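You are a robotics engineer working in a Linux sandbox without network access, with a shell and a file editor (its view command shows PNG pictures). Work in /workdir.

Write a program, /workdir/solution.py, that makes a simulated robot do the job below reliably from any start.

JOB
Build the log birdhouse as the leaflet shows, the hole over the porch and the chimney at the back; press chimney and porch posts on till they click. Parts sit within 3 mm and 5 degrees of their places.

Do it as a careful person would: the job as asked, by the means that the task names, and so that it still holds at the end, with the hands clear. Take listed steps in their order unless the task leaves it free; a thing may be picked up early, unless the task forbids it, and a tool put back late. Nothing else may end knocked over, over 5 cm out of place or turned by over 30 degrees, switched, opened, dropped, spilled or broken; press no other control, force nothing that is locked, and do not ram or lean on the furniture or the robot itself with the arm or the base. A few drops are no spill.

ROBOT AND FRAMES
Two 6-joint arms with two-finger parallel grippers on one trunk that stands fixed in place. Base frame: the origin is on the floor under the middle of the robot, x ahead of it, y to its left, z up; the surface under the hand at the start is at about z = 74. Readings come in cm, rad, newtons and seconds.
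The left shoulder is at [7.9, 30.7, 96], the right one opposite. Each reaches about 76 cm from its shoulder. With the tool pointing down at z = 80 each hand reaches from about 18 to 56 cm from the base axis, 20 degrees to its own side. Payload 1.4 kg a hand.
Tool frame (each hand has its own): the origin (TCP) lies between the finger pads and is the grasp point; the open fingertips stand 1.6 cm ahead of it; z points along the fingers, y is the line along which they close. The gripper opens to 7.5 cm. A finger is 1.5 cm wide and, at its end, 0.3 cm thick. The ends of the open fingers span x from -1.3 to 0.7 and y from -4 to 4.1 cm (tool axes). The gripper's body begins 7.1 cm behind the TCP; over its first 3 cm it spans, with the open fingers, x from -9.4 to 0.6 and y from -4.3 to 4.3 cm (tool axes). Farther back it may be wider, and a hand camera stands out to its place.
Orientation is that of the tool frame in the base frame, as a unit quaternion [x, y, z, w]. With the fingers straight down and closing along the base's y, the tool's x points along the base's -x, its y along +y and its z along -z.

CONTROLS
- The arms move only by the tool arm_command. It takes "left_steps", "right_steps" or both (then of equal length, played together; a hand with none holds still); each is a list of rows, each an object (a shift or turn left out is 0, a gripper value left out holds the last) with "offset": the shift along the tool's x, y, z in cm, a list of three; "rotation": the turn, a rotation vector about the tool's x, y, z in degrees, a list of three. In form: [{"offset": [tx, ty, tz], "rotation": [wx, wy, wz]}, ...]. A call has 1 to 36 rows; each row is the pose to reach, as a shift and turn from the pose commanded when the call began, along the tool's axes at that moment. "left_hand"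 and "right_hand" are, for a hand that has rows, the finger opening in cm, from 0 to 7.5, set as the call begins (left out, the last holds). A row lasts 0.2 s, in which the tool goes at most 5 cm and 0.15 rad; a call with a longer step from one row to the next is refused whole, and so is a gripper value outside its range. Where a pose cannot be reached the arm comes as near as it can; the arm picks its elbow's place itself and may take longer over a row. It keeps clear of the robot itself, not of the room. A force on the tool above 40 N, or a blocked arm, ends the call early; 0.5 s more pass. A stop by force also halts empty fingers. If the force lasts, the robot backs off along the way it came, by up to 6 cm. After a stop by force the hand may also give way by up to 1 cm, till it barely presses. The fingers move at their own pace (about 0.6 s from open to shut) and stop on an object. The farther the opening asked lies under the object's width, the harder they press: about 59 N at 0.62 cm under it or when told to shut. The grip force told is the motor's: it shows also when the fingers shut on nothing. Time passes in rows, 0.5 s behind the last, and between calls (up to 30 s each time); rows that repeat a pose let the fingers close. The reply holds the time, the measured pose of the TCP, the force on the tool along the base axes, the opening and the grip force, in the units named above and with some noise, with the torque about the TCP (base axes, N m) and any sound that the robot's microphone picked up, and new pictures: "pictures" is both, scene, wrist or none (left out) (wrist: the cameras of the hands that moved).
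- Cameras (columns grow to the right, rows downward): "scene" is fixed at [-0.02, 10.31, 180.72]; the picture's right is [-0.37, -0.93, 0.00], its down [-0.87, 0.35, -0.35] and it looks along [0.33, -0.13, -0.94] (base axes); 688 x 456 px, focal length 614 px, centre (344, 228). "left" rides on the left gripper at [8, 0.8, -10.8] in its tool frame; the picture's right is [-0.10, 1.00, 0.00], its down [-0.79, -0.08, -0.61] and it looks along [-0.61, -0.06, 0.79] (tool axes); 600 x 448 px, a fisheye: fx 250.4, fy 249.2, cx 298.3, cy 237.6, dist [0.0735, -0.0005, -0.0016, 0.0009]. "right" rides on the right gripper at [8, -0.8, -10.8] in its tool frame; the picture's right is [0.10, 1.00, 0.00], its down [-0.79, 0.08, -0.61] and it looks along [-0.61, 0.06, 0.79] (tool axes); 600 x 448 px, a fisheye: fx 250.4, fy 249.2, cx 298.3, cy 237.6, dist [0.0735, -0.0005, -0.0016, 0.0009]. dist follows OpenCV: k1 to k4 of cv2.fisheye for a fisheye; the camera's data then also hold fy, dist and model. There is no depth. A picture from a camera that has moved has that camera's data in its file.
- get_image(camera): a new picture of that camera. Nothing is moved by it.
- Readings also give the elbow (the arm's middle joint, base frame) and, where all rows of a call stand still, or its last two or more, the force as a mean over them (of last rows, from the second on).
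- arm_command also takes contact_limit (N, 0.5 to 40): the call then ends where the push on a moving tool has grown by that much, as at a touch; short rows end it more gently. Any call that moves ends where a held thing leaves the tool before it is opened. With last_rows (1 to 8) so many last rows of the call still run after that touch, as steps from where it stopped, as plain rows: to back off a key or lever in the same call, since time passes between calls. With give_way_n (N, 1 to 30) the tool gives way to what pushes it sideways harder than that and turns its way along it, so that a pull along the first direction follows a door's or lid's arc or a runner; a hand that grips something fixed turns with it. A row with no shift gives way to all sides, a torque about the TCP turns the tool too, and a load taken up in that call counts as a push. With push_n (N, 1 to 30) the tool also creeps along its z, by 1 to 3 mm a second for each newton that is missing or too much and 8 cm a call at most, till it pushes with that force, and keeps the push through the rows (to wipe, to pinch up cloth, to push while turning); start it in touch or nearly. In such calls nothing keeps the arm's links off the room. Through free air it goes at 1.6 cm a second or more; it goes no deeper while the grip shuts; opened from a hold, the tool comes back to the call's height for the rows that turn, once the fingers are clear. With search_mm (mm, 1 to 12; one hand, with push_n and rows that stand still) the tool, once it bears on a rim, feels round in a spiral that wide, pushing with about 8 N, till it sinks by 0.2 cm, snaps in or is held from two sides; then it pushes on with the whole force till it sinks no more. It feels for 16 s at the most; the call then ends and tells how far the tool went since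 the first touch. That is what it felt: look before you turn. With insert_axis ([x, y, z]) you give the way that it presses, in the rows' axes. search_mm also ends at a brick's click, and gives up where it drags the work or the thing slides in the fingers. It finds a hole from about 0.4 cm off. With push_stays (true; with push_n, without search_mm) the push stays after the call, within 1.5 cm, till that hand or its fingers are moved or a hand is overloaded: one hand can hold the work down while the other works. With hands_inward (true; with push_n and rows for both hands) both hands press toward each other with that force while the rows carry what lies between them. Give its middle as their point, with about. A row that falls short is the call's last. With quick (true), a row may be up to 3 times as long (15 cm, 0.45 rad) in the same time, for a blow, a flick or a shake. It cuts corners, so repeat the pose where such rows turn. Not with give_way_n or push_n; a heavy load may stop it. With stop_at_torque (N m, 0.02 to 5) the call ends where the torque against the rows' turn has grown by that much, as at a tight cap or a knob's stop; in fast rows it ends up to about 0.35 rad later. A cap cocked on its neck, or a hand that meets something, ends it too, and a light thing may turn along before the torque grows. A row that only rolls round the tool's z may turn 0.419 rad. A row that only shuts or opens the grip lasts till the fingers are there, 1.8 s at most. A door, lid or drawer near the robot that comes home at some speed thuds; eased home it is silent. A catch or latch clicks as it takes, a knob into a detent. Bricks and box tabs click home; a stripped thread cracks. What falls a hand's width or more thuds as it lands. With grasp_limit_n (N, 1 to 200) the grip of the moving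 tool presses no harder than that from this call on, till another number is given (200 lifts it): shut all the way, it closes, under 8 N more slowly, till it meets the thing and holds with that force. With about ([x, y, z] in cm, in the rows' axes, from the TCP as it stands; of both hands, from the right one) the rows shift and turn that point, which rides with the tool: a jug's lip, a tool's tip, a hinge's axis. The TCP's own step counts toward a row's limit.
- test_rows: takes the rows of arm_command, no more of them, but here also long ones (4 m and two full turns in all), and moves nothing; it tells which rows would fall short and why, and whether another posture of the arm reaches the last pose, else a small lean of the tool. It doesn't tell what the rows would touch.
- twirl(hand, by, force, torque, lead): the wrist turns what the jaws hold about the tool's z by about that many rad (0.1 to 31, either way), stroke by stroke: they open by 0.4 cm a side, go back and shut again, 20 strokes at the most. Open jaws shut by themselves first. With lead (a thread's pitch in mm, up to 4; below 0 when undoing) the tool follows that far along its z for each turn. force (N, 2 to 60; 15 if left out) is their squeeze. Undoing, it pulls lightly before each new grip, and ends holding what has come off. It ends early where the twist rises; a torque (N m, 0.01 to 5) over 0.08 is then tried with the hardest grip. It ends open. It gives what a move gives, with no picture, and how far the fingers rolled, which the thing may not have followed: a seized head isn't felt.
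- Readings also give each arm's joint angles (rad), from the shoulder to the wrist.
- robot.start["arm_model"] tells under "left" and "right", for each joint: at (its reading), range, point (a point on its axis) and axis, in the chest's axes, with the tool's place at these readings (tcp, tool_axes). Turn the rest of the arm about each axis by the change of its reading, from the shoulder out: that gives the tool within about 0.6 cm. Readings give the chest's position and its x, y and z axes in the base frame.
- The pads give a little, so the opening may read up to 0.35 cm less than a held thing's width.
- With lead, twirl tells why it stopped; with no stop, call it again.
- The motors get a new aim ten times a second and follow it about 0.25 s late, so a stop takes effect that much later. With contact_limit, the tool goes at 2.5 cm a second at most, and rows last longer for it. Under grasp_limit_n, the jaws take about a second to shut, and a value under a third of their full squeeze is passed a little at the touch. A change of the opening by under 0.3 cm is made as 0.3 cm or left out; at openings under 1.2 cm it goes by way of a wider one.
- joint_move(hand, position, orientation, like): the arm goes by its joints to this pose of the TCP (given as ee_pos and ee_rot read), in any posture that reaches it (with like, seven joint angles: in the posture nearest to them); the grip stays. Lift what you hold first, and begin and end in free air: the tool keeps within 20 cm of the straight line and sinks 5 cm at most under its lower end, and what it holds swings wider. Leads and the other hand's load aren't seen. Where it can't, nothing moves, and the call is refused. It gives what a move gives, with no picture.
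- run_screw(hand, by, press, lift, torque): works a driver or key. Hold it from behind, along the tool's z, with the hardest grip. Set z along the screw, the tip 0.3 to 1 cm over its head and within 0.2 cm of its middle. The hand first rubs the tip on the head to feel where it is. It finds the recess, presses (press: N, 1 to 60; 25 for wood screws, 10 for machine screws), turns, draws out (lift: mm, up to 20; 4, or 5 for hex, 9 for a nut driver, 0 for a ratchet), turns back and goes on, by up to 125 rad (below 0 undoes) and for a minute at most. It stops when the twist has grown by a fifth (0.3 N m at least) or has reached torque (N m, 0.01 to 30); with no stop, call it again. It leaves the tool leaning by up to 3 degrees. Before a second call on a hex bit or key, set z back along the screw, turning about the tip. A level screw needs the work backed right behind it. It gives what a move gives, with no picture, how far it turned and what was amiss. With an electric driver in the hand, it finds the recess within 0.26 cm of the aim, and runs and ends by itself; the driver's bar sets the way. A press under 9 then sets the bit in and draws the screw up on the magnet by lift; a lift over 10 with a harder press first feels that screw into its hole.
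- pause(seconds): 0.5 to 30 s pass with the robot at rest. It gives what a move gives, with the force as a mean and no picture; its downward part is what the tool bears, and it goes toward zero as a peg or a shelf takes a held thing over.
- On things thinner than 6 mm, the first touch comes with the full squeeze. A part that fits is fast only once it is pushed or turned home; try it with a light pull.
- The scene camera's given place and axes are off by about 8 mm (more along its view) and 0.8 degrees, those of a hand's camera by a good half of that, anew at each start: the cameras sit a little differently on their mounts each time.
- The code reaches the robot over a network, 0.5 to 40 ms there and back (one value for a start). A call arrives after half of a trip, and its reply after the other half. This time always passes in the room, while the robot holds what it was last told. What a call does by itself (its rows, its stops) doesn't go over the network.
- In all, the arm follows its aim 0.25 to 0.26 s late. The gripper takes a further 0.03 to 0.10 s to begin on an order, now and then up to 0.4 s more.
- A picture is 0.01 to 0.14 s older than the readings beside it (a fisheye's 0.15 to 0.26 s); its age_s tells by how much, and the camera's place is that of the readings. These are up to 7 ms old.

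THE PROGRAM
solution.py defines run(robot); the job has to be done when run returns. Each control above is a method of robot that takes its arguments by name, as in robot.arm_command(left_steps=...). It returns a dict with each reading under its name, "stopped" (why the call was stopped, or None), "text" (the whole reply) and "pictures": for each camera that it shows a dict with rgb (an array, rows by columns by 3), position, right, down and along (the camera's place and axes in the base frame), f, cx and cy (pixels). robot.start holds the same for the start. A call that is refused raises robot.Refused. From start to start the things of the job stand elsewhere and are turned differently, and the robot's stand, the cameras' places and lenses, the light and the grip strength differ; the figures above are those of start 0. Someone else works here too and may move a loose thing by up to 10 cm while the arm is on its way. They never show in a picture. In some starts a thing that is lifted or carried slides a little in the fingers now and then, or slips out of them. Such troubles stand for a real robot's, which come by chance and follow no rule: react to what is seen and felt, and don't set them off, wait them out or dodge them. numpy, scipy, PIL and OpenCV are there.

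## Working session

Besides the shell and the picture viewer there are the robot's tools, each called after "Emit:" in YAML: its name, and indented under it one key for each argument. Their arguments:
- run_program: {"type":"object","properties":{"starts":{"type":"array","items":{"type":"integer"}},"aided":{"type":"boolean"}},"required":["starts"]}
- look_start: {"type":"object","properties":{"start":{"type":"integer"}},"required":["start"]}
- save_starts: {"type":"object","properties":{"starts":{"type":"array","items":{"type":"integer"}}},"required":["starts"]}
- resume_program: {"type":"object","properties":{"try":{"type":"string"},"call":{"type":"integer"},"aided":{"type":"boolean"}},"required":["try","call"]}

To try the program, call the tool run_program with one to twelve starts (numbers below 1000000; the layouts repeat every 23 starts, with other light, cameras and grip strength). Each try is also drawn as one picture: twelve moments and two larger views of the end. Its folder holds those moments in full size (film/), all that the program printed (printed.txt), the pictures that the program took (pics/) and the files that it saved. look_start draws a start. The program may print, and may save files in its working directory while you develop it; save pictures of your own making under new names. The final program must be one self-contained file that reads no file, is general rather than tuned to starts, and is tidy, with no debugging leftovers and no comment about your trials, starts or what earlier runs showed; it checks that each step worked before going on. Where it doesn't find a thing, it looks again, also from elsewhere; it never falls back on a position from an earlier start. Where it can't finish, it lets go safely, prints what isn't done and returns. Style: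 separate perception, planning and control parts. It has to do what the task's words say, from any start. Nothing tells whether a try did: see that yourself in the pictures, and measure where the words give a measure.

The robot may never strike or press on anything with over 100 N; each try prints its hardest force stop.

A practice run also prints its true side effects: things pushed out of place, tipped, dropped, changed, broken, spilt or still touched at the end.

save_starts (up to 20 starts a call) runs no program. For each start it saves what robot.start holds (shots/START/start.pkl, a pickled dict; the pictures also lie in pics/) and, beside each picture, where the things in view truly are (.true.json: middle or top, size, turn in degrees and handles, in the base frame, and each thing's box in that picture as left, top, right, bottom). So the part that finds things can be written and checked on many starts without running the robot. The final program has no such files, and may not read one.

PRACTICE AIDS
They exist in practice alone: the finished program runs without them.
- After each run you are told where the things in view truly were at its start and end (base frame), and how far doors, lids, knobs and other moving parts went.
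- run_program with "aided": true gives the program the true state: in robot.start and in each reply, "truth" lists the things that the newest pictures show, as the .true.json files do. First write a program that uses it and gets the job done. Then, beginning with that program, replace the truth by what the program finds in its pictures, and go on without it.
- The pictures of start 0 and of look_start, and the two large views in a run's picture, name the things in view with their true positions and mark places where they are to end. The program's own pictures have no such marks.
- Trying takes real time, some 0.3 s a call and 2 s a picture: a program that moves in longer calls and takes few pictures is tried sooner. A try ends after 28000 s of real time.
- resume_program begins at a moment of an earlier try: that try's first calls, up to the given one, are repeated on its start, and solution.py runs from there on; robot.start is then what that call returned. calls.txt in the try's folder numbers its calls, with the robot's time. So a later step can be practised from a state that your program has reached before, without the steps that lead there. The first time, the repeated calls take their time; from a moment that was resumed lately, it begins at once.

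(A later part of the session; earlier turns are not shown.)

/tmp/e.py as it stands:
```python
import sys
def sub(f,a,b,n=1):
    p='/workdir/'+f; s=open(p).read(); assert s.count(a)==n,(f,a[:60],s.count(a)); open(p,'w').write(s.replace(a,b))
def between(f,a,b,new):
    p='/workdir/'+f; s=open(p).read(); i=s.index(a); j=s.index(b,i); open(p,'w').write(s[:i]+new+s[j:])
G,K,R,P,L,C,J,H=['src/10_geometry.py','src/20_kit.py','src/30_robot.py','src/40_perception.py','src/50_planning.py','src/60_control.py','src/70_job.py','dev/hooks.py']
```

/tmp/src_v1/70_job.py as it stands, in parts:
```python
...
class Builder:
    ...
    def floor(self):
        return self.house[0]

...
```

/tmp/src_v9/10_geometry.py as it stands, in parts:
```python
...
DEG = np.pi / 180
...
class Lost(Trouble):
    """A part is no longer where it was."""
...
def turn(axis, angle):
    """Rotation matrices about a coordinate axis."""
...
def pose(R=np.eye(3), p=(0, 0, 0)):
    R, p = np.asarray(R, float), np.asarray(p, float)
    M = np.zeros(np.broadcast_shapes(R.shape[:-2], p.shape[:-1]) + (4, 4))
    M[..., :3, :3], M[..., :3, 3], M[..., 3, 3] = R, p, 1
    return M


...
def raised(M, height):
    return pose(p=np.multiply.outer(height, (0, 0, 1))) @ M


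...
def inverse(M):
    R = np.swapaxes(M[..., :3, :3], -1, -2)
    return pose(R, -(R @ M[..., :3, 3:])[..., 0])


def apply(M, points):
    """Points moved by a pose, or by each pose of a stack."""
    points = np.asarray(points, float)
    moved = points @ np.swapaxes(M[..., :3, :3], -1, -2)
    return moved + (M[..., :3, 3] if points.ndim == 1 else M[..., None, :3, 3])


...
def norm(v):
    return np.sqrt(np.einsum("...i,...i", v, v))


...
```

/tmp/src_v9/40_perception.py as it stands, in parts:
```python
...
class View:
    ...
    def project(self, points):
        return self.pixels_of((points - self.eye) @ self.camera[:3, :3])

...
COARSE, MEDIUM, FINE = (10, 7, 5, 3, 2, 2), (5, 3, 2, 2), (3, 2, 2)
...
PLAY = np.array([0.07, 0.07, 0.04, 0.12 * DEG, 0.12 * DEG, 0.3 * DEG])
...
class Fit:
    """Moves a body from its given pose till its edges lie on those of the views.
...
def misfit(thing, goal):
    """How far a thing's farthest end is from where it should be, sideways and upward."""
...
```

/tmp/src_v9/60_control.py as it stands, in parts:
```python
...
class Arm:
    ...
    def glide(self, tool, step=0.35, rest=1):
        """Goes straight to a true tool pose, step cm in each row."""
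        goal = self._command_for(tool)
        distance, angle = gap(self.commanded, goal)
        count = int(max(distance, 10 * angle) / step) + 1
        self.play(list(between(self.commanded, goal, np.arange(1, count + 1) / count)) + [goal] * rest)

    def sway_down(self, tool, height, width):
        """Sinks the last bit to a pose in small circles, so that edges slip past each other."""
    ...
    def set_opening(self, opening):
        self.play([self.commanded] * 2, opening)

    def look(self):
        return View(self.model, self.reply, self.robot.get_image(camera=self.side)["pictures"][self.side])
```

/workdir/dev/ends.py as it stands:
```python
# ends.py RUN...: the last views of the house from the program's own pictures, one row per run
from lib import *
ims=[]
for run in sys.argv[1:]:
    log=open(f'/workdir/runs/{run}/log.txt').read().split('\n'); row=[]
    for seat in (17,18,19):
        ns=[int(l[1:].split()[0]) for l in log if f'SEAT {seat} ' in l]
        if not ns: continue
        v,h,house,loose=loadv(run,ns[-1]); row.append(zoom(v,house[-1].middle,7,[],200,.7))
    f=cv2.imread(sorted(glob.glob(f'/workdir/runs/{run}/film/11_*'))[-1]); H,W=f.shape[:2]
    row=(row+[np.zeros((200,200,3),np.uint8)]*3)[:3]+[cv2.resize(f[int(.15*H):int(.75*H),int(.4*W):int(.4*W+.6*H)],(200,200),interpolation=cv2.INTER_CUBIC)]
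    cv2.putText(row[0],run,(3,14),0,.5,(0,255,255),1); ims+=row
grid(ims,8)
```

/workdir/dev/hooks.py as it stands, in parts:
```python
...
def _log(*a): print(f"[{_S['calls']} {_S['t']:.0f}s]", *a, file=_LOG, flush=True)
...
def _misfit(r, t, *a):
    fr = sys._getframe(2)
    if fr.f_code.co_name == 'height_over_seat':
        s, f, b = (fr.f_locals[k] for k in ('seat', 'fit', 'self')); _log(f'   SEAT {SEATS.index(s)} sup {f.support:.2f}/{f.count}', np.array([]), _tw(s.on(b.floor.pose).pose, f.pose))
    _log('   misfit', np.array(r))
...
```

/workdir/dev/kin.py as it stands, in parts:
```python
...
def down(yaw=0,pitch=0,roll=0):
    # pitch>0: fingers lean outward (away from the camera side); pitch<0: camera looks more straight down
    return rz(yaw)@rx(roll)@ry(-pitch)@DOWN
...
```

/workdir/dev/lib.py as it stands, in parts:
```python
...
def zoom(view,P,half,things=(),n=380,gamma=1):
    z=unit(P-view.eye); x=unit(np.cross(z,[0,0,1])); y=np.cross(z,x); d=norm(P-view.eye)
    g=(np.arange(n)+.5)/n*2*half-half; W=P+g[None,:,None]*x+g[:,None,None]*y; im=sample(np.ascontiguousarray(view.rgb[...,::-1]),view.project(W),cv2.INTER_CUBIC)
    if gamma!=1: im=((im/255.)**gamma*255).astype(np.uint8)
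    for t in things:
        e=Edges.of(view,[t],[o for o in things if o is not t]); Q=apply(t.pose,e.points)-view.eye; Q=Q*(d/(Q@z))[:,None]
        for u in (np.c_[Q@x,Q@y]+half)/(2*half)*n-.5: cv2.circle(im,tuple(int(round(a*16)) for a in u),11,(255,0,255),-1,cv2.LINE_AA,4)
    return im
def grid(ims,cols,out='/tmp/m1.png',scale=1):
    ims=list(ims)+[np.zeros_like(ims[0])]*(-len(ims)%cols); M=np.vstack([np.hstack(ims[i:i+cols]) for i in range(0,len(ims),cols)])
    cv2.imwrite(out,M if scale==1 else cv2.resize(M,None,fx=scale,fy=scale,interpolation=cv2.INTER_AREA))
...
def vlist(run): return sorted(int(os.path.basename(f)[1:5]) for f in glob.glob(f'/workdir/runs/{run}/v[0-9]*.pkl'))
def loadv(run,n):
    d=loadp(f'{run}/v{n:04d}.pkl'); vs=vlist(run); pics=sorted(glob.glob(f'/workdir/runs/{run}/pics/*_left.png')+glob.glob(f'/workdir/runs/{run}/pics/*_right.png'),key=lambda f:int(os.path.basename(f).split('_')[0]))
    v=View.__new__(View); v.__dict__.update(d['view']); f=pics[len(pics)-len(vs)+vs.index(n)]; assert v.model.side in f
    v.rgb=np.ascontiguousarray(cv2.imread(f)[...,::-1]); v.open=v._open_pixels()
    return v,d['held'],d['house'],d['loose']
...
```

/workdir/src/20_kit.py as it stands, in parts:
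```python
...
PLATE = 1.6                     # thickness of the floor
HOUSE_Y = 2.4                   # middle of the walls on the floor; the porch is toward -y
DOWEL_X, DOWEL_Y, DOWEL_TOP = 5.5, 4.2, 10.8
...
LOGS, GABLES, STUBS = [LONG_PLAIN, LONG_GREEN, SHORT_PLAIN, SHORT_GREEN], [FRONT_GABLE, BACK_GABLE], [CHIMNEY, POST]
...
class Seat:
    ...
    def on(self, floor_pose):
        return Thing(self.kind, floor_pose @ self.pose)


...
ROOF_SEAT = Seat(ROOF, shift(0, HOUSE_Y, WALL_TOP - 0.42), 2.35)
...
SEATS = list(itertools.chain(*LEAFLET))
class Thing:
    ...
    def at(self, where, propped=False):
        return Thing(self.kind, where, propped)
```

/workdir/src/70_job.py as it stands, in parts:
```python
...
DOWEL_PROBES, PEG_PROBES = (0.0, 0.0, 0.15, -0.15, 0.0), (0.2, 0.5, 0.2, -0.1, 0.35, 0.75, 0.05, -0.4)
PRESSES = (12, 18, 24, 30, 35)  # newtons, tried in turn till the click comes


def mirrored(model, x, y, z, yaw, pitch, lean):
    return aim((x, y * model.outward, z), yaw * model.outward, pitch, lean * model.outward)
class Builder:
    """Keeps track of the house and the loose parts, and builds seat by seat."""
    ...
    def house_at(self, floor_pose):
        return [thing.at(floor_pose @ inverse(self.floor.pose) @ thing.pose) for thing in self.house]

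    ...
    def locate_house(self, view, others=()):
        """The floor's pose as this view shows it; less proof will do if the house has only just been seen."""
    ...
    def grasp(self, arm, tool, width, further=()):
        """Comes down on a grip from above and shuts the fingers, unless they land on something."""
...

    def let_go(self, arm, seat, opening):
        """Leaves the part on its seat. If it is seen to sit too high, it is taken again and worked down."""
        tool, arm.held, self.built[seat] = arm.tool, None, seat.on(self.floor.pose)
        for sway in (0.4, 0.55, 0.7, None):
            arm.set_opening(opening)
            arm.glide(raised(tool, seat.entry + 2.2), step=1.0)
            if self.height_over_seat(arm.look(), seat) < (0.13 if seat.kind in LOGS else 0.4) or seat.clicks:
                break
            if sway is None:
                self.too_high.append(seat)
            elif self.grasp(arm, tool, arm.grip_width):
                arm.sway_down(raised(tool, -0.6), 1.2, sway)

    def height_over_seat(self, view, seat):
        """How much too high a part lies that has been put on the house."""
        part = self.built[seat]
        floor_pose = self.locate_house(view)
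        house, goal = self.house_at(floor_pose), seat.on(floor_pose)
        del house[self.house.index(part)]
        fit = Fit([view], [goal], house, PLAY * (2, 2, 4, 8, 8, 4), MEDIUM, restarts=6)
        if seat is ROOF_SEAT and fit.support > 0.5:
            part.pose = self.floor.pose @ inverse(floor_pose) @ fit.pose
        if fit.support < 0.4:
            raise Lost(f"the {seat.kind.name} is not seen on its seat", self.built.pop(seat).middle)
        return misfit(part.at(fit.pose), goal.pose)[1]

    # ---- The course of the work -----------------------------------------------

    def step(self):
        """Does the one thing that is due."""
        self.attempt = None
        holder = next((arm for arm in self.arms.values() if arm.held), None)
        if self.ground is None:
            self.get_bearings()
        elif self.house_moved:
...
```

View /tmp/m1.png

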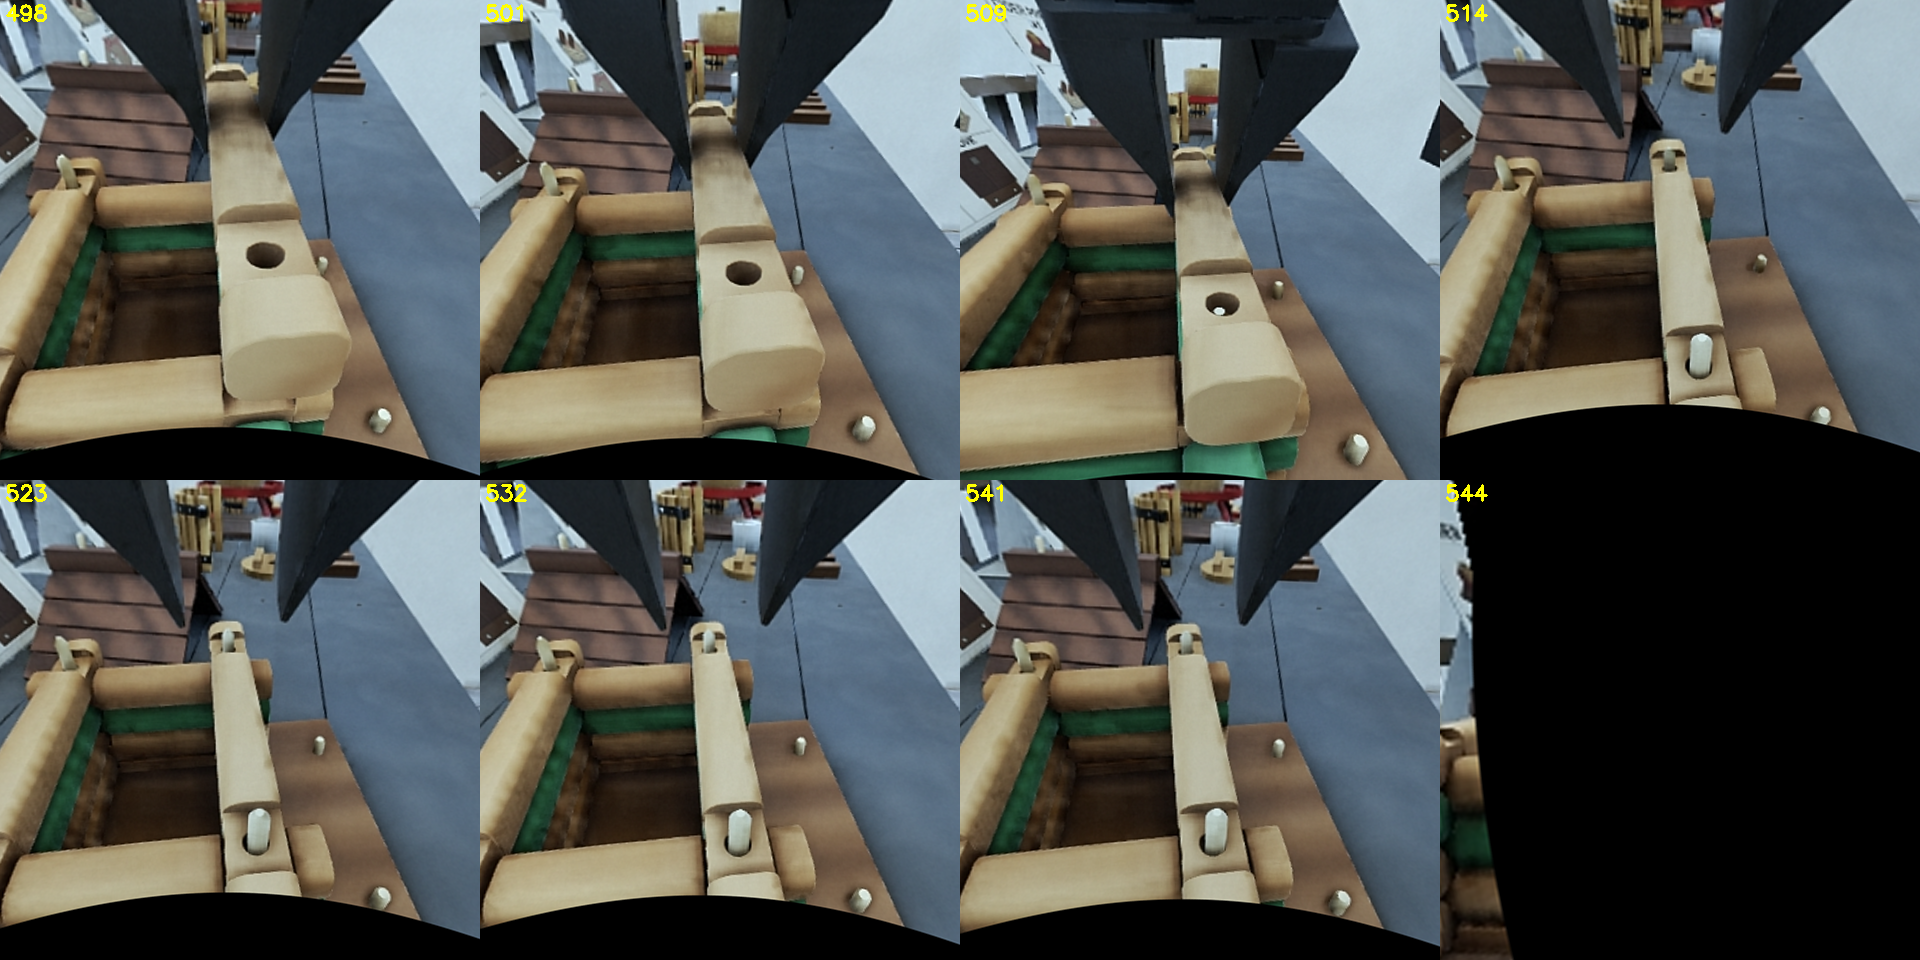

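```bash
cd /workdir; cat > /tmp/t.py <<'EOF'
from lib import *
run='040_start71'
ims=[]
for n in [n for n in vlist(run) if 440<=n<=1041]:
    v,h,house,loose=loadv(run,n)
    P=apply(house[0].pose,np.array([DOWEL_X,HOUSE_Y-DOWEL_Y,PLATE+6.7]))
    d=norm(P-v.eye); u=v.project(P[None])[0]
    loc=apply(inverse(house[0].pose),v.eye)
    if d<26 and 30<u[0]<570 and 30<u[1]<420: print(n,v.model.side,round(d,1),loc.round(1))
EOF
./py /tmp/t.py | awk '{printf "%s | ", $0} NR%3==0 {print ""}' | cut -c1-200 | head -40
```

```text
443 right 20.5 [-4.6 -6.7 25.5] | 446 right 19.7 [-4.6 -6.6 24.6] | 454 right 18.2 [-4.7 -6.6 22.6] | 
459 right 20.4 [-4.7 -6.9 25.3] | 472 left 22.9 [-13.1   7.5  17.9] | 475 left 22.6 [-13.4   7.6  16.4] | 
482 left 21.9 [-13.2   7.6  14.8] | 487 left 23.1 [-13.1   7.8  18. ] | 498 left 19.4 [-10.7  -0.8  18.9] | 
501 left 18.4 [-10.5  -0.8  17.5] | 509 left 17.7 [-10.5  -0.9  15.8] | 514 left 19.2 [-10.4  -0.7  19. ] | 
523 left 19.1 [-10.5  -0.7  18.7] | 532 left 19.1 [-10.5  -0.8  18.7] | 541 left 19.3 [-10.7  -0.7  18.7] | 
552 left 24.9 [-13.3   7.4  21.8] | 555 left 24.3 [-13.2   7.6  20.6] | 563 left 23.4 [-13.2   7.6  18.7] | 
567 left 25.0 [-13.1   7.7  22.1] | 578 left 23.9 [-12.4  -1.   24.1] | 581 left 22.9 [-12.2  -0.9  22.8] | 
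589 left 21.9 [-12.2  -1.   21.2] | 593 left 24.0 [-12.1  -1.   24.5] | 617 right 25.4 [  0.9 -10.3  31.7] | 
620 right 23.9 [  0.8 -10.2  30.2] | 625 right 22.1 [  0.8 -10.1  28.2] | 645 left 12.8 [ -0.1 -13.1   6.3] | 
650 left 12.7 [ -0.1 -12.9   5.9] | 655 right 23.4 [ 25.4 -11.5  16. ] | 658 right 17.6 [ 13.7 -12.3  19.8] | 
739 right 20.3 [ 15.6 -15.1  19.9] | 744 right 20.0 [ 15.6 -14.9  19.6] | 747 right 22.7 [ 10.4 -23.   14.5] | 
750 right 18.8 [ 17.2 -11.2  19.6] | 790 right 23.2 [ 12.5 -21.   19.3] | 795 right 23.2 [ 12.4 -21.1  19.2] | 
798 right 21.1 [ 14.3 -17.3  19.6] | 883 right 20.1 [ 13.1 -16.7  19.5] | 888 right 19.9 [ 13.  -16.6  19.3] | 
891 right 19.8 [ 13.  -15.8  20.2] | 894 right 18.3 [  0.9 -18.7  13.4] | 930 right 24.8 [  1.6 -12.1  30.5] | 
933 right 23.0 [15.3  1.7 28.8] | 945 left 26.0 [-13.5   7.9  23.1] | 950 left 25.2 [-13.1   8.2  22.1] | 
954 left 24.6 [-12.6   8.9  21.2] | 957 left 24.8 [-13.    8.5  21.3] | 973 left 19.3 [ -2.7 -19.3   8.3] | 
980 right 24.9 [  1.3 -12.2  30.6] | 983 right 22.4 [ 17.8 -12.   24.1] | 995 left 19.3 [ -2.7 -19.2   8. ] | 
999 left 19.5 [ -2.8 -19.4   6.4] | 1004 left 19.7 [ -2.7 -19.3   4.5] | 1010 left 19.2 [ -2.8 -19.1   7.1] | 
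1023 left 25.3 [-12.7 -19.4   8.3] | 1026 left 25.3 [-12.8 -19.2   6.7] | 1033 left 25.4 [-12.6 -19.2   4.9] | 
1039 left 25.1 [-12.8 -18.9   7.8] | 
```

```bash
cd /workdir; cat > /tmp/t.py <<'EOF'
from lib import *
run='040_start71'
ims=[]
for n,sx in [(541,1),(567,1),(650,1),(894,1),(1004,1),(747,1),(1033,-1),(650,-1)]:
    v,h,house,loose=loadv(run,n)
    P=apply(house[0].pose,np.array([sx*DOWEL_X,HOUSE_Y-DOWEL_Y,PLATE+6.3]))
    ims.append(zoom(v,P,3.5,n=440,gamma=.8)); cv2.putText(ims[-1],f'{n} {sx}',(5,20),0,.7,(0,255,255),2)
grid(ims,4)
EOF
./py /tmp/t.py
```

```text
(no output)
```

View /tmp/m1.png

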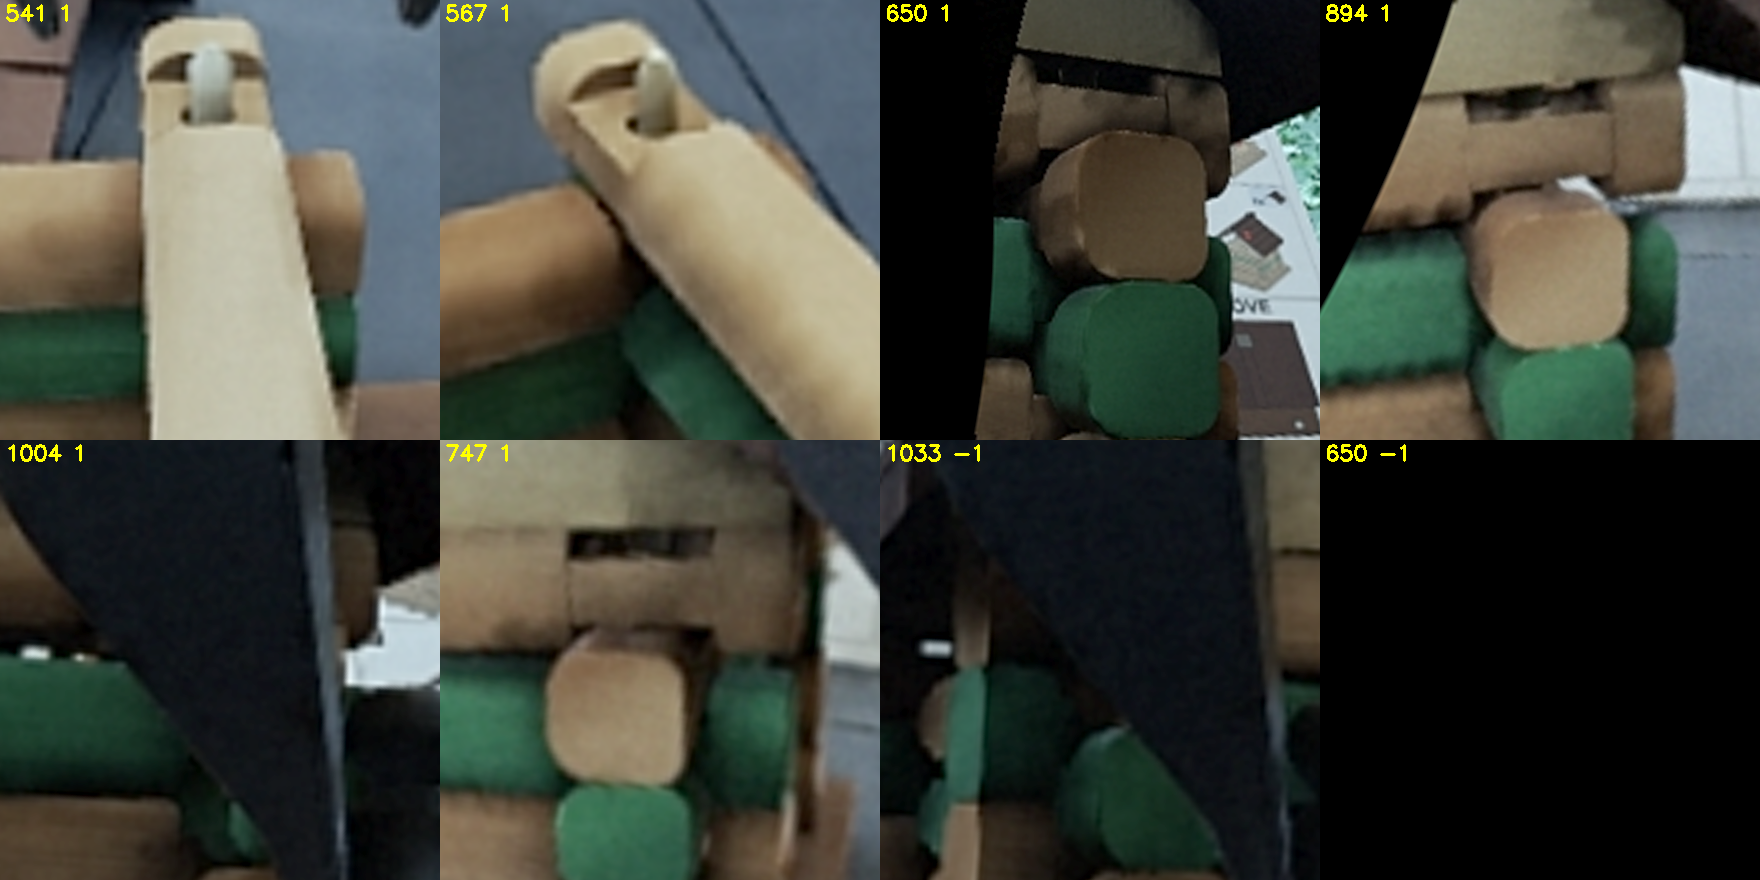

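```bash
cd /workdir; for r in runs/03[5-9]_* runs/040_*; do [ -f $r/log.txt ] && awk -v r=$r '/SEAT/{s=$4; l=$0; sub(/.*\[\] /,"",l); gsub(/ +/," ",l); if(s==p){ if(!k) print r, s, q; print "     ->", l; k=1} else k=0; p=s; q=l} /insert/{p=-1}' $r/log.txt; done | head -60; ls runs/040_start71/ck04[6-9]* runs/040_start71/ck05*
```

```text
runs/036_start50 3 [ 0.03 0.05 0.44 0.8 -1.85 0.42]
     -> [ 0.07 0.06 0.09 -0.11 0.19 0.21]
runs/036_start50 10 [ 0.1 0.06 0.37 -0.69 0.66 0.03]
     -> [ 0.18 0.03 -0.03 -0.13 -0.4 -0.25]
runs/036_start50 12 [ 0.09 -0.05 0.23 -1.99 0.36 0.15]
     -> [ 0.06 -0.07 0.04 -0.38 0.36 -0.39]
runs/036_start55 2 [ 0.05 -0.01 0.28 1.07 -0.68 0.1 ]
     -> [0.06 0.01 0.16 0.26 0.28 0.57]
runs/036_start55 6 [ 0.09 0.04 0.2 -0.79 1.25 0.18]
     -> [ 0.09 0. 0.02 0.47 -0.39 0.58]
runs/036_start57 12 [-0. -0.03 0.38 1.82 -0.81 0.01]
     -> [ 0.09 -0.06 0.14 0.11 -0.33 -0.32]
runs/037_start58 8 [ 0.01 -0.13 0.4 1.1 0.49 -0.14]
     -> [ 0.06 -0.11 0.05 -0.19 0.33 0.07]
runs/037_start58 10 [ 0.08 -0.02 0.34 0.64 -0.85 -0.19]
     -> [ 0.08 -0.03 0.13 0.19 -0.32 -0.08]
runs/037_start58 12 [ 0.05 0.02 0.32 1. 0.57 -0.22]
     -> [-0.04 0.11 0.44 1.72 0.61 -0.12]
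     -> [ 0.07 -0.1 -0.03 -0.17 0.66 0.12]
runs/037_start59 6 [ 0.05 0.04 0.27 -0.43 0.4 0.02]
     -> [ 0.1 0.04 -0.06 0.15 -0.13 -0.21]
runs/037_start59 8 [ 0.08 -0.04 0.27 0.04 0.75 0.05]
     -> [ 0.01 -0.1 0.13 -0.29 0.06 -0.5 ]
runs/037_start59 10 [ 0.08 0.07 0.14 -0.3 1.02 -0.18]
     -> [ 0.12 0.05 -0.01 0.21 0.1 -0. ]
runs/037_start60 5 [ 0.01 0.08 0.3 0.68 0.46 -0.17]
     -> [ 0.08 -0. 0.06 0.21 0.67 0.1 ]
runs/037_start60 7 [ 0.17 -0. 0.32 0.21 0.63 -0.21]
     -> [ 0.17 0.05 0.1 -0.76 -0.1 -0.19]
runs/037_start60 8 [ 0.1 -0.06 0.24 -1.55 0.13 0.31]
     -> [ 0.1 -0.06 0.2 -1.36 0.06 0.29]
     -> [ 0.09 -0.09 0.03 -0.15 0.43 0.29]
runs/037_start61 8 [ 0.01 0.01 0.32 0.83 -0.02 0.03]
     -> [ 0.1 -0.13 0.01 -0.32 0.3 0.27]
runs/037_start62 5 [ 0.02 -0.07 0.51 0.26 0.38 0.44]
     -> [0.01 0. 0.23 0.17 0.35 0.24]
runs/037_start62 6 [ 0.09 0.01 0.25 0.48 -1.39 -0.05]
     -> [ 0.13 0.04 0.07 -0.13 -0.04 0.51]
runs/037_start63 10 [ 0.09 0.06 0.07 0.41 -1.04 0.08]
     -> [ 0.14 0.01 -0.02 0.25 -0.44 0. ]
runs/037_start63 12 [0.02 0. 0.25 1.05 0.44 0.06]
     -> [ 0.03 -0.07 0.31 1.03 0.08 -0.11]
     -> [ 0.12 -0.15 -0.06 -0.34 0.24 0.44]
runs/038_start61 11 [ 0.09 -0.01 0.28 0.8 -0.9 0.03]
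     -> [ 0.13 0.03 0.11 -0.47 -0.26 0.19]
runs/039_start64 2 [-0. -0.03 0.49 -1.13 -0.85 0.2 ]
     -> [ 0.13 0.05 0.17 0.13 0.33 -0.05]
runs/039_start64 12 [ 0.16 -0.16 0.45 1.58 0.32 -0.19]
     -> [ 0.13 -0.11 0.11 0.03 -0.44 -0.59]
runs/039_start65 8 [ 0.05 -0.03 0.28 -0.39 -0.46 0.14]
     -> [ 0.12 -0.03 0.06 -0.23 0.33 0.09]
runs/039_start65 12 [ 0.04 -0.02 0.29 0.75 0.53 0.16]
     -> [ 0.1 -0.03 -0.05 -0.5 0.21 -0.04]
runs/039_start66 9 [-0.03 0.13 0.5 -0.27 0.3 -0.19]
     -> [ 0.1 -0.07 -0.03 -0.37 0.64 -0.05]
runs/039_start66 13 [-0.03 0.07 0.27 0.59 0.5 -0.34]
     -> [ 0.09 -0.06 0.01 -0.55 0.54 0.06]
runs/039_start67 3 [ 0.05 -0.03 0.32 0.35 -0.4 0.13]
     -> [ 0.08 0.04 0.07 -0.52 0.28 0.12]
runs/039_start67 12 [ 0.03 0.03 0.35 -0.55 -0.47 0.15]
runs/040_start71/ck0487.pkl
runs/040_start71/ck0541.pkl
runs/040_start71/ck0567.pkl
runs/040_start71/ck0593.pkl
```

```bash
cd /workdir; sed -n 1,125p src/10_geometry.py; cat dev/stop.py build
```

```text
"""Builds the log birdhouse with two arms and their wrist cameras.

Lengths are in cm, angles in rad, poses are 4x4 matrices in the base frame.
The parts, in order: geometry, the kit's and the robot's models, perception,
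planning, control, and the job itself.
"""
import contextlib
import functools
import itertools
from collections import Counter

import cv2
import numpy as np
from scipy.sparse.csgraph import dijkstra
from scipy.spatial import ConvexHull
from scipy.spatial.transform import Rotation

DEG = np.pi / 180
X, Y, Z = 0, 1, 2


class Trouble(Exception):
    """A step did not work out; the message tells what was seen or felt."""


class Changed(Trouble):
    """Things are otherwise than planned for, but known."""


class Lost(Trouble):
    """A part is no longer where it was."""

    def __init__(self, message, place):
        super().__init__(message)
        self.place = place


class NotYet(Trouble):
    """The floor can't be moved as things lie now; building may go on meanwhile."""


class HouseMoved(Trouble):
    """The house has to be found again."""


# =============================================================================
# Geometry
# =============================================================================

def turn(axis, angle):
    """Rotation matrices about a coordinate axis."""
    angle = np.asarray(angle, float)
    i, j = (axis + 1) % 3, (axis + 2) % 3
    R = np.zeros(angle.shape + (3, 3))
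    R[..., axis, axis] = 1
    R[..., i, i] = R[..., j, j] = np.cos(angle)
    R[..., j, i] = np.sin(angle)
    R[..., i, j] = -np.sin(angle)
    return R


def pose(R=np.eye(3), p=(0, 0, 0)):
    R, p = np.asarray(R, float), np.asarray(p, float)
    M = np.zeros(np.broadcast_shapes(R.shape[:-2], p.shape[:-1]) + (4, 4))
    M[..., :3, :3], M[..., :3, 3], M[..., 3, 3] = R, p, 1
    return M


def shift(x=0.0, y=0.0, z=0.0):
    return pose(p=(x, y, z))


def raised(M, height):
    return pose(p=np.multiply.outer(height, (0, 0, 1))) @ M


def spin(axis, angle):
    return pose(turn(axis, angle))


def inverse(M):
    R = np.swapaxes(M[..., :3, :3], -1, -2)
    return pose(R, -(R @ M[..., :3, 3:])[..., 0])


def apply(M, points):
    """Points moved by a pose, or by each pose of a stack."""
    points = np.asarray(points, float)
    moved = points @ np.swapaxes(M[..., :3, :3], -1, -2)
    return moved + (M[..., :3, 3] if points.ndim == 1 else M[..., None, :3, 3])


def from_twist(d):
    return pose(Rotation.from_rotvec(d[..., 3:]).as_matrix(), d[..., :3])


def to_twist(M):
    return np.concatenate([M[..., :3, 3], Rotation.from_matrix(M[..., :3, :3]).as_rotvec()], -1)


def adjoint(M):
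    """Carries a small twist from the frame M into M's parent frame."""
    R = M[:3, :3]
    return np.block([[R, np.cross(M[:3, 3], R.T).T], [np.zeros((3, 3)), R]])


def gap(A, B):
    """Distance and angle between two poses."""
    d = to_twist(inverse(A) @ B)
    return norm(d[..., :3]), norm(d[..., 3:])


def heading(M):
    """How far a nearly level pose is turned about the vertical."""
    return np.arctan2(M[..., Y, X] - M[..., X, Y], M[..., X, X] + M[..., Y, Y])


def between(A, B, shares):
    """Poses on the straight way from A to B."""
    return A @ from_twist(np.outer(shares, to_twist(inverse(A) @ B)))


def norm(v):
    return np.sqrt(np.einsum("...i,...i", v, v))

_adv = Builder.advance
def _once(b):
    _adv(b); _S['n'] = _S.get('n', 0) + 1
    if _S['n'] >= 1: raise Trouble('practice stop')
Builder.advance = _once
#!/bin/bash
cd /workdir
cat src/[0-9]*.py > solution.py
if [ "$1" = dev ]; then
  if [ -n "$2" ] && [ "$2" != - ]; then echo "RESUME='/workdir/runs/$2'" >> solution.py; else echo "RESUME=None" >> solution.py; fi
  cat dev/hooks.py >> solution.py
  [ -n "$3" ] && cat dev/$3.py >> solution.py
fi
./py -c "import ast;ast.parse(open('/workdir/solution.py').read())" && wc -l solution.py
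```

```bash
cd /tmp && cat > p.py <<'EOF'
from e import *
sub(J,'''PRESSES = (12, 18, 24, 30, 35)  # newtons, tried in turn till the click comes
''','''PRESSES = (12, 18, 24, 30, 35)  # newtons, tried in turn till the click comes
# For a part that sits too high: how wide it is swayed, and what share of its tilt is taken out to load its high end.
NUDGES = [(0.4, 0.7), (0.55, 1.1), (0.7, 0.7), (0.55, 1.5), (0.7, 0.0)]
''')
between(J,'    def let_go(self','    # ---- The course of the work','''    def let_go(self, arm, seat, opening):
        """Leaves the part on its seat. If it is seen to sit too high, it is taken again and worked down."""
        tool, arm.held, self.built[seat] = arm.tool, None, seat.on(self.floor.pose)
        for sway, share in NUDGES + [(None, None)]:
            arm.set_opening(opening)
            arm.glide(raised(tool, seat.entry + 2.2), step=1.0)
            height, tilt = self.inspect_seat(arm.look(), seat)
            if height < (0.13 if seat.kind in LOGS else 0.4) or seat.clicks:
                break
            if sway is None:
                self.too_high.append(seat)
            elif self.grasp(arm, tool, arm.grip_width):
                levelled = pose(Rotation.from_rotvec(-share * tilt).as_matrix() @ tool[:3, :3], tool[:3, 3])
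                arm.sway_down(raised(levelled, -0.6), 1.2, sway)

    def inspect_seat(self, view, seat):
        """How much too high a part lies that has been put on the house, and its tilt as a rotation vector."""
        part = self.built[seat]
        floor_pose = self.locate_house(view)
        house, goal = self.house_at(floor_pose), seat.on(floor_pose)
        del house[self.house.index(part)]
        fit = Fit([view], [goal], house, PLAY * (2, 2, 4, 8, 8, 4), MEDIUM, restarts=6)
        if seat is ROOF_SEAT and fit.support > 0.5:
            part.pose = self.floor.pose @ inverse(floor_pose) @ fit.pose
        if fit.support < 0.4:
            raise Lost(f"the {seat.kind.name} is not seen on its seat", self.built.pop(seat).middle)
        return misfit(part.at(fit.pose), goal.pose)[1], np.cross(goal.pose[:3, Z], fit.pose[:3, Z])

''')
sub(H,"'height_over_seat'","'inspect_seat'")
EOF
python3 p.py; cd /workdir
cat > dev/nudge.py <<'EOF'
_lg = Builder.let_go
_VAR = {'old': [(0.4, 0), (0.55, 0), (0.7, 0), (0.55, 1.1), (0.7, .7)], 'new': list(NUDGES)}
def _trial(b, arm, seat, opening):
    global NUDGES
    _lg(b, arm, seat, opening)
    base = raised(arm.tool, 0); rng = np.random.default_rng(1); res = {k: [] for k in _VAR}
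    grip = inverse(b.floor.pose) @ raised(_S['tool0'], -0.25)
    looks = [0]; insp = Builder.inspect_seat; hs = []
    def counted(self, v, s):
        r = insp(self, v, s); hs.append((round(float(r[0]), 2), round(float(norm(r[1]) / DEG), 1))); return r
    Builder.inspect_seat = counted
    for k in range(70):
        name = min(_VAR, key=lambda n: len(res[n])); NUDGES = _VAR[name]
        tool = b.floor.pose @ grip
        if not b.grasp(arm, tool, arm.grip_width): print('nograsp'); arm.set_opening(opening); arm.glide(raised(tool, 4)); continue
        def off(t, s):
            return pose(turn(Z, s[2] * 3 * DEG) @ t[:3, :3], t[:3, 3] + (s[0] * .35, s[1] * .35, 0))
        s = rng.uniform(-1, 1, 3)
        arm.glide(off(tool, s)); arm.glide(raised(tool, 1.1)); arm.glide(raised(off(tool, -s * rng.uniform(0, 1) + rng.normal(0, .3, 3)), 0.9))
        arm.glide(raised(arm.tool, -0.4))
        hs.clear(); _lg(b, arm, seat, opening)
        if len(hs) > 1: res[name].append(len(hs) - 1); _log('NUDGE', name, hs)
        if min(map(len, res.values())) >= 16: break
    print(res); raise SystemExit
def _first(b, arm, seat, opening):
    _S['tool0'] = arm.tool; _trial(b, arm, seat, opening)
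Builder.let_go = _first
_run0 = _run
def _run(r):
    try: _run0(r)
    except SystemExit: pass
EOF
./build dev 040_start71/ck0487.pkl nudge
```

```text
3129 solution.py
```

Emit:
resume_program:
  try: "040_start71"
  call: 487

```text
start 71: the program ran to its end; ended at 1761 s after 817 calls; force stops 0; side effects: none; picture: runs/041_start71/film.png
truly, at the start (base frame, cm): birdhouse floor middle [46.9, -12.0, 79.4], turned -89.0 degrees; long plain log middle [30.0, -0.3, 75.0], turned -91.0 degrees; long plain log middle [55.4, 0.8, 75.0], turned -6.0 degrees; short plain log middle [37.2, -24.9, 75.0], turned -177.0 degrees; short plain log middle [31.0, -29.2, 75.0], turned 2.0 degrees; long plain log middle [23.4, -0.6, 75.0], turned -91.0 degrees; long plain log middle [51.6, 6.0, 75.0], turned -1.0 degrees; short green log middle [33.5, -34.9, 75.0], turned 11.0 degrees; short green log middle [32.9, -53.3, 75.0], turned 14.0 degrees; long green log middle [31.8, 10.4, 75.0], turned 0.0 degrees; long green log middle [58.7, 17.2, 75.0], turned 8.0 degrees; short plain log middle [35.3, -41.4, 75.0], turned -12.0 degrees; short plain log middle [34.5, -47.7, 75.0], turned -1.0 degrees; long plain log middle [32.6, 14.6, 75.0], turned 2.0 degrees; long plain log middle [57.0, 11.1, 75.0], turned -11.0 degrees; gable with a hole middle [38.4, 20.4, 77.7], turned 5.0 degrees
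truly, at the end (base frame, cm): birdhouse floor middle [45.9, -11.0, 79.4], turned -79.0 degrees; long plain log middle [52.3, -9.8, 76.6], turned -79.0 degrees; long plain log middle [44.1, -11.3, 82.6], turned -79.0 degrees; short plain log middle [49.2, -15.9, 77.6], turned -169.0 degrees; short plain log middle [47.2, -5.2, 81.6], turned 11.0 degrees; long plain log middle [44.1, -11.4, 76.6], turned -80.0 degrees; long plain log middle [52.3, -9.7, 82.6], turned -79.0 degrees; short green log middle [49.2, -16.0, 79.6], turned 11.0 degrees; short green log middle [47.2, -5.2, 79.6], turned 11.0 degrees; long green log middle [52.3, -9.8, 80.6], turned 101.0 degrees; long green log middle [44.1, -11.4, 80.6], turned -79.0 degrees; short plain log middle [47.2, -5.2, 77.6], turned 11.0 degrees; short plain log middle [49.3, -16.0, 81.6], turned 11.0 degrees; long plain log middle [52.3, -9.8, 78.6], turned 101.0 degrees; long plain log middle [44.1, -11.4, 78.6], turned -79.0 degrees; gable with a hole middle [38.4, 20.4, 77.7], turned 5.0 degrees
{'old': [1], 'new': [1]}
Not in place: 1 x plain gable.
Not in place: 1 x gable with a hole.
Not in place: 1 x roof.
Not in place: 1 x chimney.
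Not in place: 2 x porch post.
todo 6 calls 1304 cpu 44
```

```bash
cd /workdir; grep -E "SEAT|NUDGE" runs/041_start71/log.txt | sed -E 's/ +/ /g' | cut -c1-120 | head -24
```

```text
[514 753s] SEAT 13 sup 0.85/154 [] [ 0.06 -0.06 0.13 -0.14 0.61 -0.14]
[525 767s] SEAT 13 sup 0.83/153 [] [ 0.02 -0.07 0.1 -0.21 0.66 0.02]
[536 781s] SEAT 13 sup 0.84/153 [] [0.02 0.03 0.17 0.29 0.55 0.44]
[547 795s] SEAT 13 sup 0.84/154 [] [ 0.03 0.03 0.12 -0.05 0.54 0.53]
[558 808s] SEAT 13 sup 0.91/155 [] [-0.01 0.07 0.22 0.11 -0.78 -0.75]
[569 823s] SEAT 13 sup 0.86/156 [] [ 0.02 -0. 0.13 -0.2 0.51 0.68]
[580 836s] SEAT 13 sup 0.92/155 [] [ 0.04 0.1 0.14 0.23 -0.11 -0.58]
[591 850s] SEAT 13 sup 0.83/155 [] [ 0.04 0.09 0.14 -0.03 -0.4 -0.7 ]
[602 864s] SEAT 13 sup 0.85/154 [] [ 0.06 0.03 0.12 -0.32 0.77 0.34]
[613 878s] SEAT 13 sup 0.91/154 [] [ 0.06 0.03 0.12 -0.09 0.34 -0.45]
[624 891s] SEAT 13 sup 0.87/155 [] [ 0.07 0.1 0.08 -0.28 0.78 0.12]
[635 906s] SEAT 13 sup 0.87/155 [] [ 0.03 0.01 0.04 -0.25 0.53 -0.15]
[646 920s] SEAT 13 sup 0.87/155 [] [ 0.06 0.02 0.15 -0.03 0.15 -0.79]
[657 934s] SEAT 13 sup 0.89/157 [] [ 0.08 0.1 0.14 -0.36 0.66 0.29]
[668 948s] SEAT 13 sup 0.86/150 [] [ 0.05 -0.02 0.14 -0.04 0.72 0.49]
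[679 962s] SEAT 13 sup 0.84/156 [] [ 0.08 -0.02 0.12 -0.13 0.4 0.09]
[690 976s] SEAT 13 sup 0.87/155 [] [ 0.05 -0.02 0.13 -0.18 0.59 0.55]
[701 990s] SEAT 13 sup 0.89/154 [] [ 0.09 0.07 0.06 -0.43 0.62 0.03]
[712 1004s] SEAT 13 sup 0.86/155 [] [ 0. 0.1 0.08 -0.44 0.41 0.61]
[723 1018s] SEAT 13 sup 0.85/155 [] [ 0.02 0.05 0.08 -0.28 0.55 0.69]
[734 1032s] SEAT 13 sup 0.88/153 [] [ 0.04 0.05 0.18 0.3 -0.5 -0.62]
[745 1045s] SEAT 13 sup 0.88/151 [] [ 0.12 -0.02 -0.03 -0.29 0.92 -0.2 ]
[756 1059s] SEAT 13 sup 0.82/155 [] [ 0.02 0.12 0.1 -0.26 0.73 0.78]
[767 1073s] SEAT 13 sup 0.83/150 [] [ 0.05 0.04 0.17 -0.17 0.56 0.53]
```

```bash
cd /workdir; cat > dev/nudge.py <<'EOF'
def _adv(b):
    arm = next(a for a in b.arms.values() if a.side == 'left'); seat = SEATS[13]
    tool = raised(arm.tool, -seat.entry - 2.2 + 0.22)
    assert b.grasp(arm, tool, arm.grip_width)
    b.let_go(arm, seat, 3.7)
    return False
Builder.advance = _adv
EOF
./build dev 040_start71/ck0541.pkl nudge
```

```text
3105 solution.py
```

Emit:
resume_program:
  try: "040_start71"
  call: 541

```text
start 71: the program ran to its end; ended at 831 s after 18 calls; force stops 0; side effects: none; picture: runs/042_start71/film.png
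truly, at the start (base frame, cm): birdhouse floor middle [46.9, -12.0, 79.4], turned -89.0 degrees; long plain log middle [30.0, -0.3, 75.0], turned -91.0 degrees; long plain log middle [55.4, 0.8, 75.0], turned -6.0 degrees; short plain log middle [37.2, -24.9, 75.0], turned -177.0 degrees; short plain log middle [31.0, -29.2, 75.0], turned 2.0 degrees; long plain log middle [23.4, -0.6, 75.0], turned -91.0 degrees; long plain log middle [51.6, 6.0, 75.0], turned -1.0 degrees; short green log middle [33.5, -34.9, 75.0], turned 11.0 degrees; short green log middle [32.9, -53.3, 75.0], turned 14.0 degrees; long green log middle [31.8, 10.4, 75.0], turned 0.0 degrees; long green log middle [58.7, 17.2, 75.0], turned 8.0 degrees; short plain log middle [35.3, -41.4, 75.0], turned -12.0 degrees; short plain log middle [34.5, -47.7, 75.0], turned -1.0 degrees; long plain log middle [32.6, 14.6, 75.0], turned 2.0 degrees; long plain log middle [57.0, 11.1, 75.0], turned -11.0 degrees; gable with a hole middle [38.4, 20.4, 77.7], turned 5.0 degrees
truly, at the end (base frame, cm): birdhouse floor middle [43.5, -11.4, 79.4], turned -78.0 degrees; long plain log middle [50.0, -10.1, 76.6], turned -78.0 degrees; long plain log middle [41.8, -11.9, 82.6], turned -78.0 degrees; short plain log middle [47.0, -16.2, 77.6], turned -168.0 degrees; short plain log middle [44.8, -5.5, 81.6], turned 13.0 degrees; long plain log middle [41.8, -11.9, 76.6], turned -78.0 degrees; long plain log middle [50.0, -10.0, 82.6], turned -78.0 degrees; short green log middle [47.0, -16.4, 79.6], turned 12.0 degrees; short green log middle [44.7, -5.5, 79.6], turned 12.0 degrees; long green log middle [50.0, -10.0, 80.6], turned 102.0 degrees; long green log middle [41.8, -11.8, 80.6], turned -78.0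 degrees; short plain log middle [44.7, -5.6, 77.6], turned 12.0 degrees; short plain log middle [47.0, -16.3, 81.6], turned 12.0 degrees; long plain log middle [50.0, -10.0, 78.6], turned 102.0 degrees; long plain log middle [41.8, -11.8, 78.6], turned -78.0 degrees; gable with a hole middle [38.4, 20.4, 77.7], turned 5.0 degrees
The work gets no further.
Not in place: 1 x plain gable.
Not in place: 1 x gable with a hole.
Not in place: 1 x roof.
Not in place: 1 x chimney.
Not in place: 2 x porch post.
A long plain log still sat too high when it was let go.
todo 6 calls 559 cpu 2
```

```bash
cd /workdir; grep -E "SEAT|sway" runs/042_start71/log.txt | sed -E 's/ +/ /g' | cut -c1-120 | head -24
```

```text
[548 809s] SEAT 13 sup 0.85/156 [] [ 0.05 -0.06 0.41 -2.37 0.21 -0.63]
[554 821s] sway (1.2, 0.4) [-0.01 -0.12 0.45 -0.74 0.14 -0.47] F [0.0, 1.7, 7.2]
[557 825s] SEAT 13 sup 0.87/155 [] [ 0.05 -0.06 0.26 -0.29 0.61 -0.43]
```

```bash
cd /workdir; ./py ends.py 040_start70 040_start71 040_start72 040_start73 040_start74 040_start75 2>&1 | tail; for r in runs/040_*; do echo $r $(grep -c "pressed True" $r/log.txt) $(grep -ciE "heard.*(snap|click)" $r/log.txt); done
```

```text
runs/040_start70 3 3
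runs/040_start71 3 3
runs/040_start72 3 3
runs/040_start73 3 3
runs/040_start74 3 3
runs/040_start75 3 3
```

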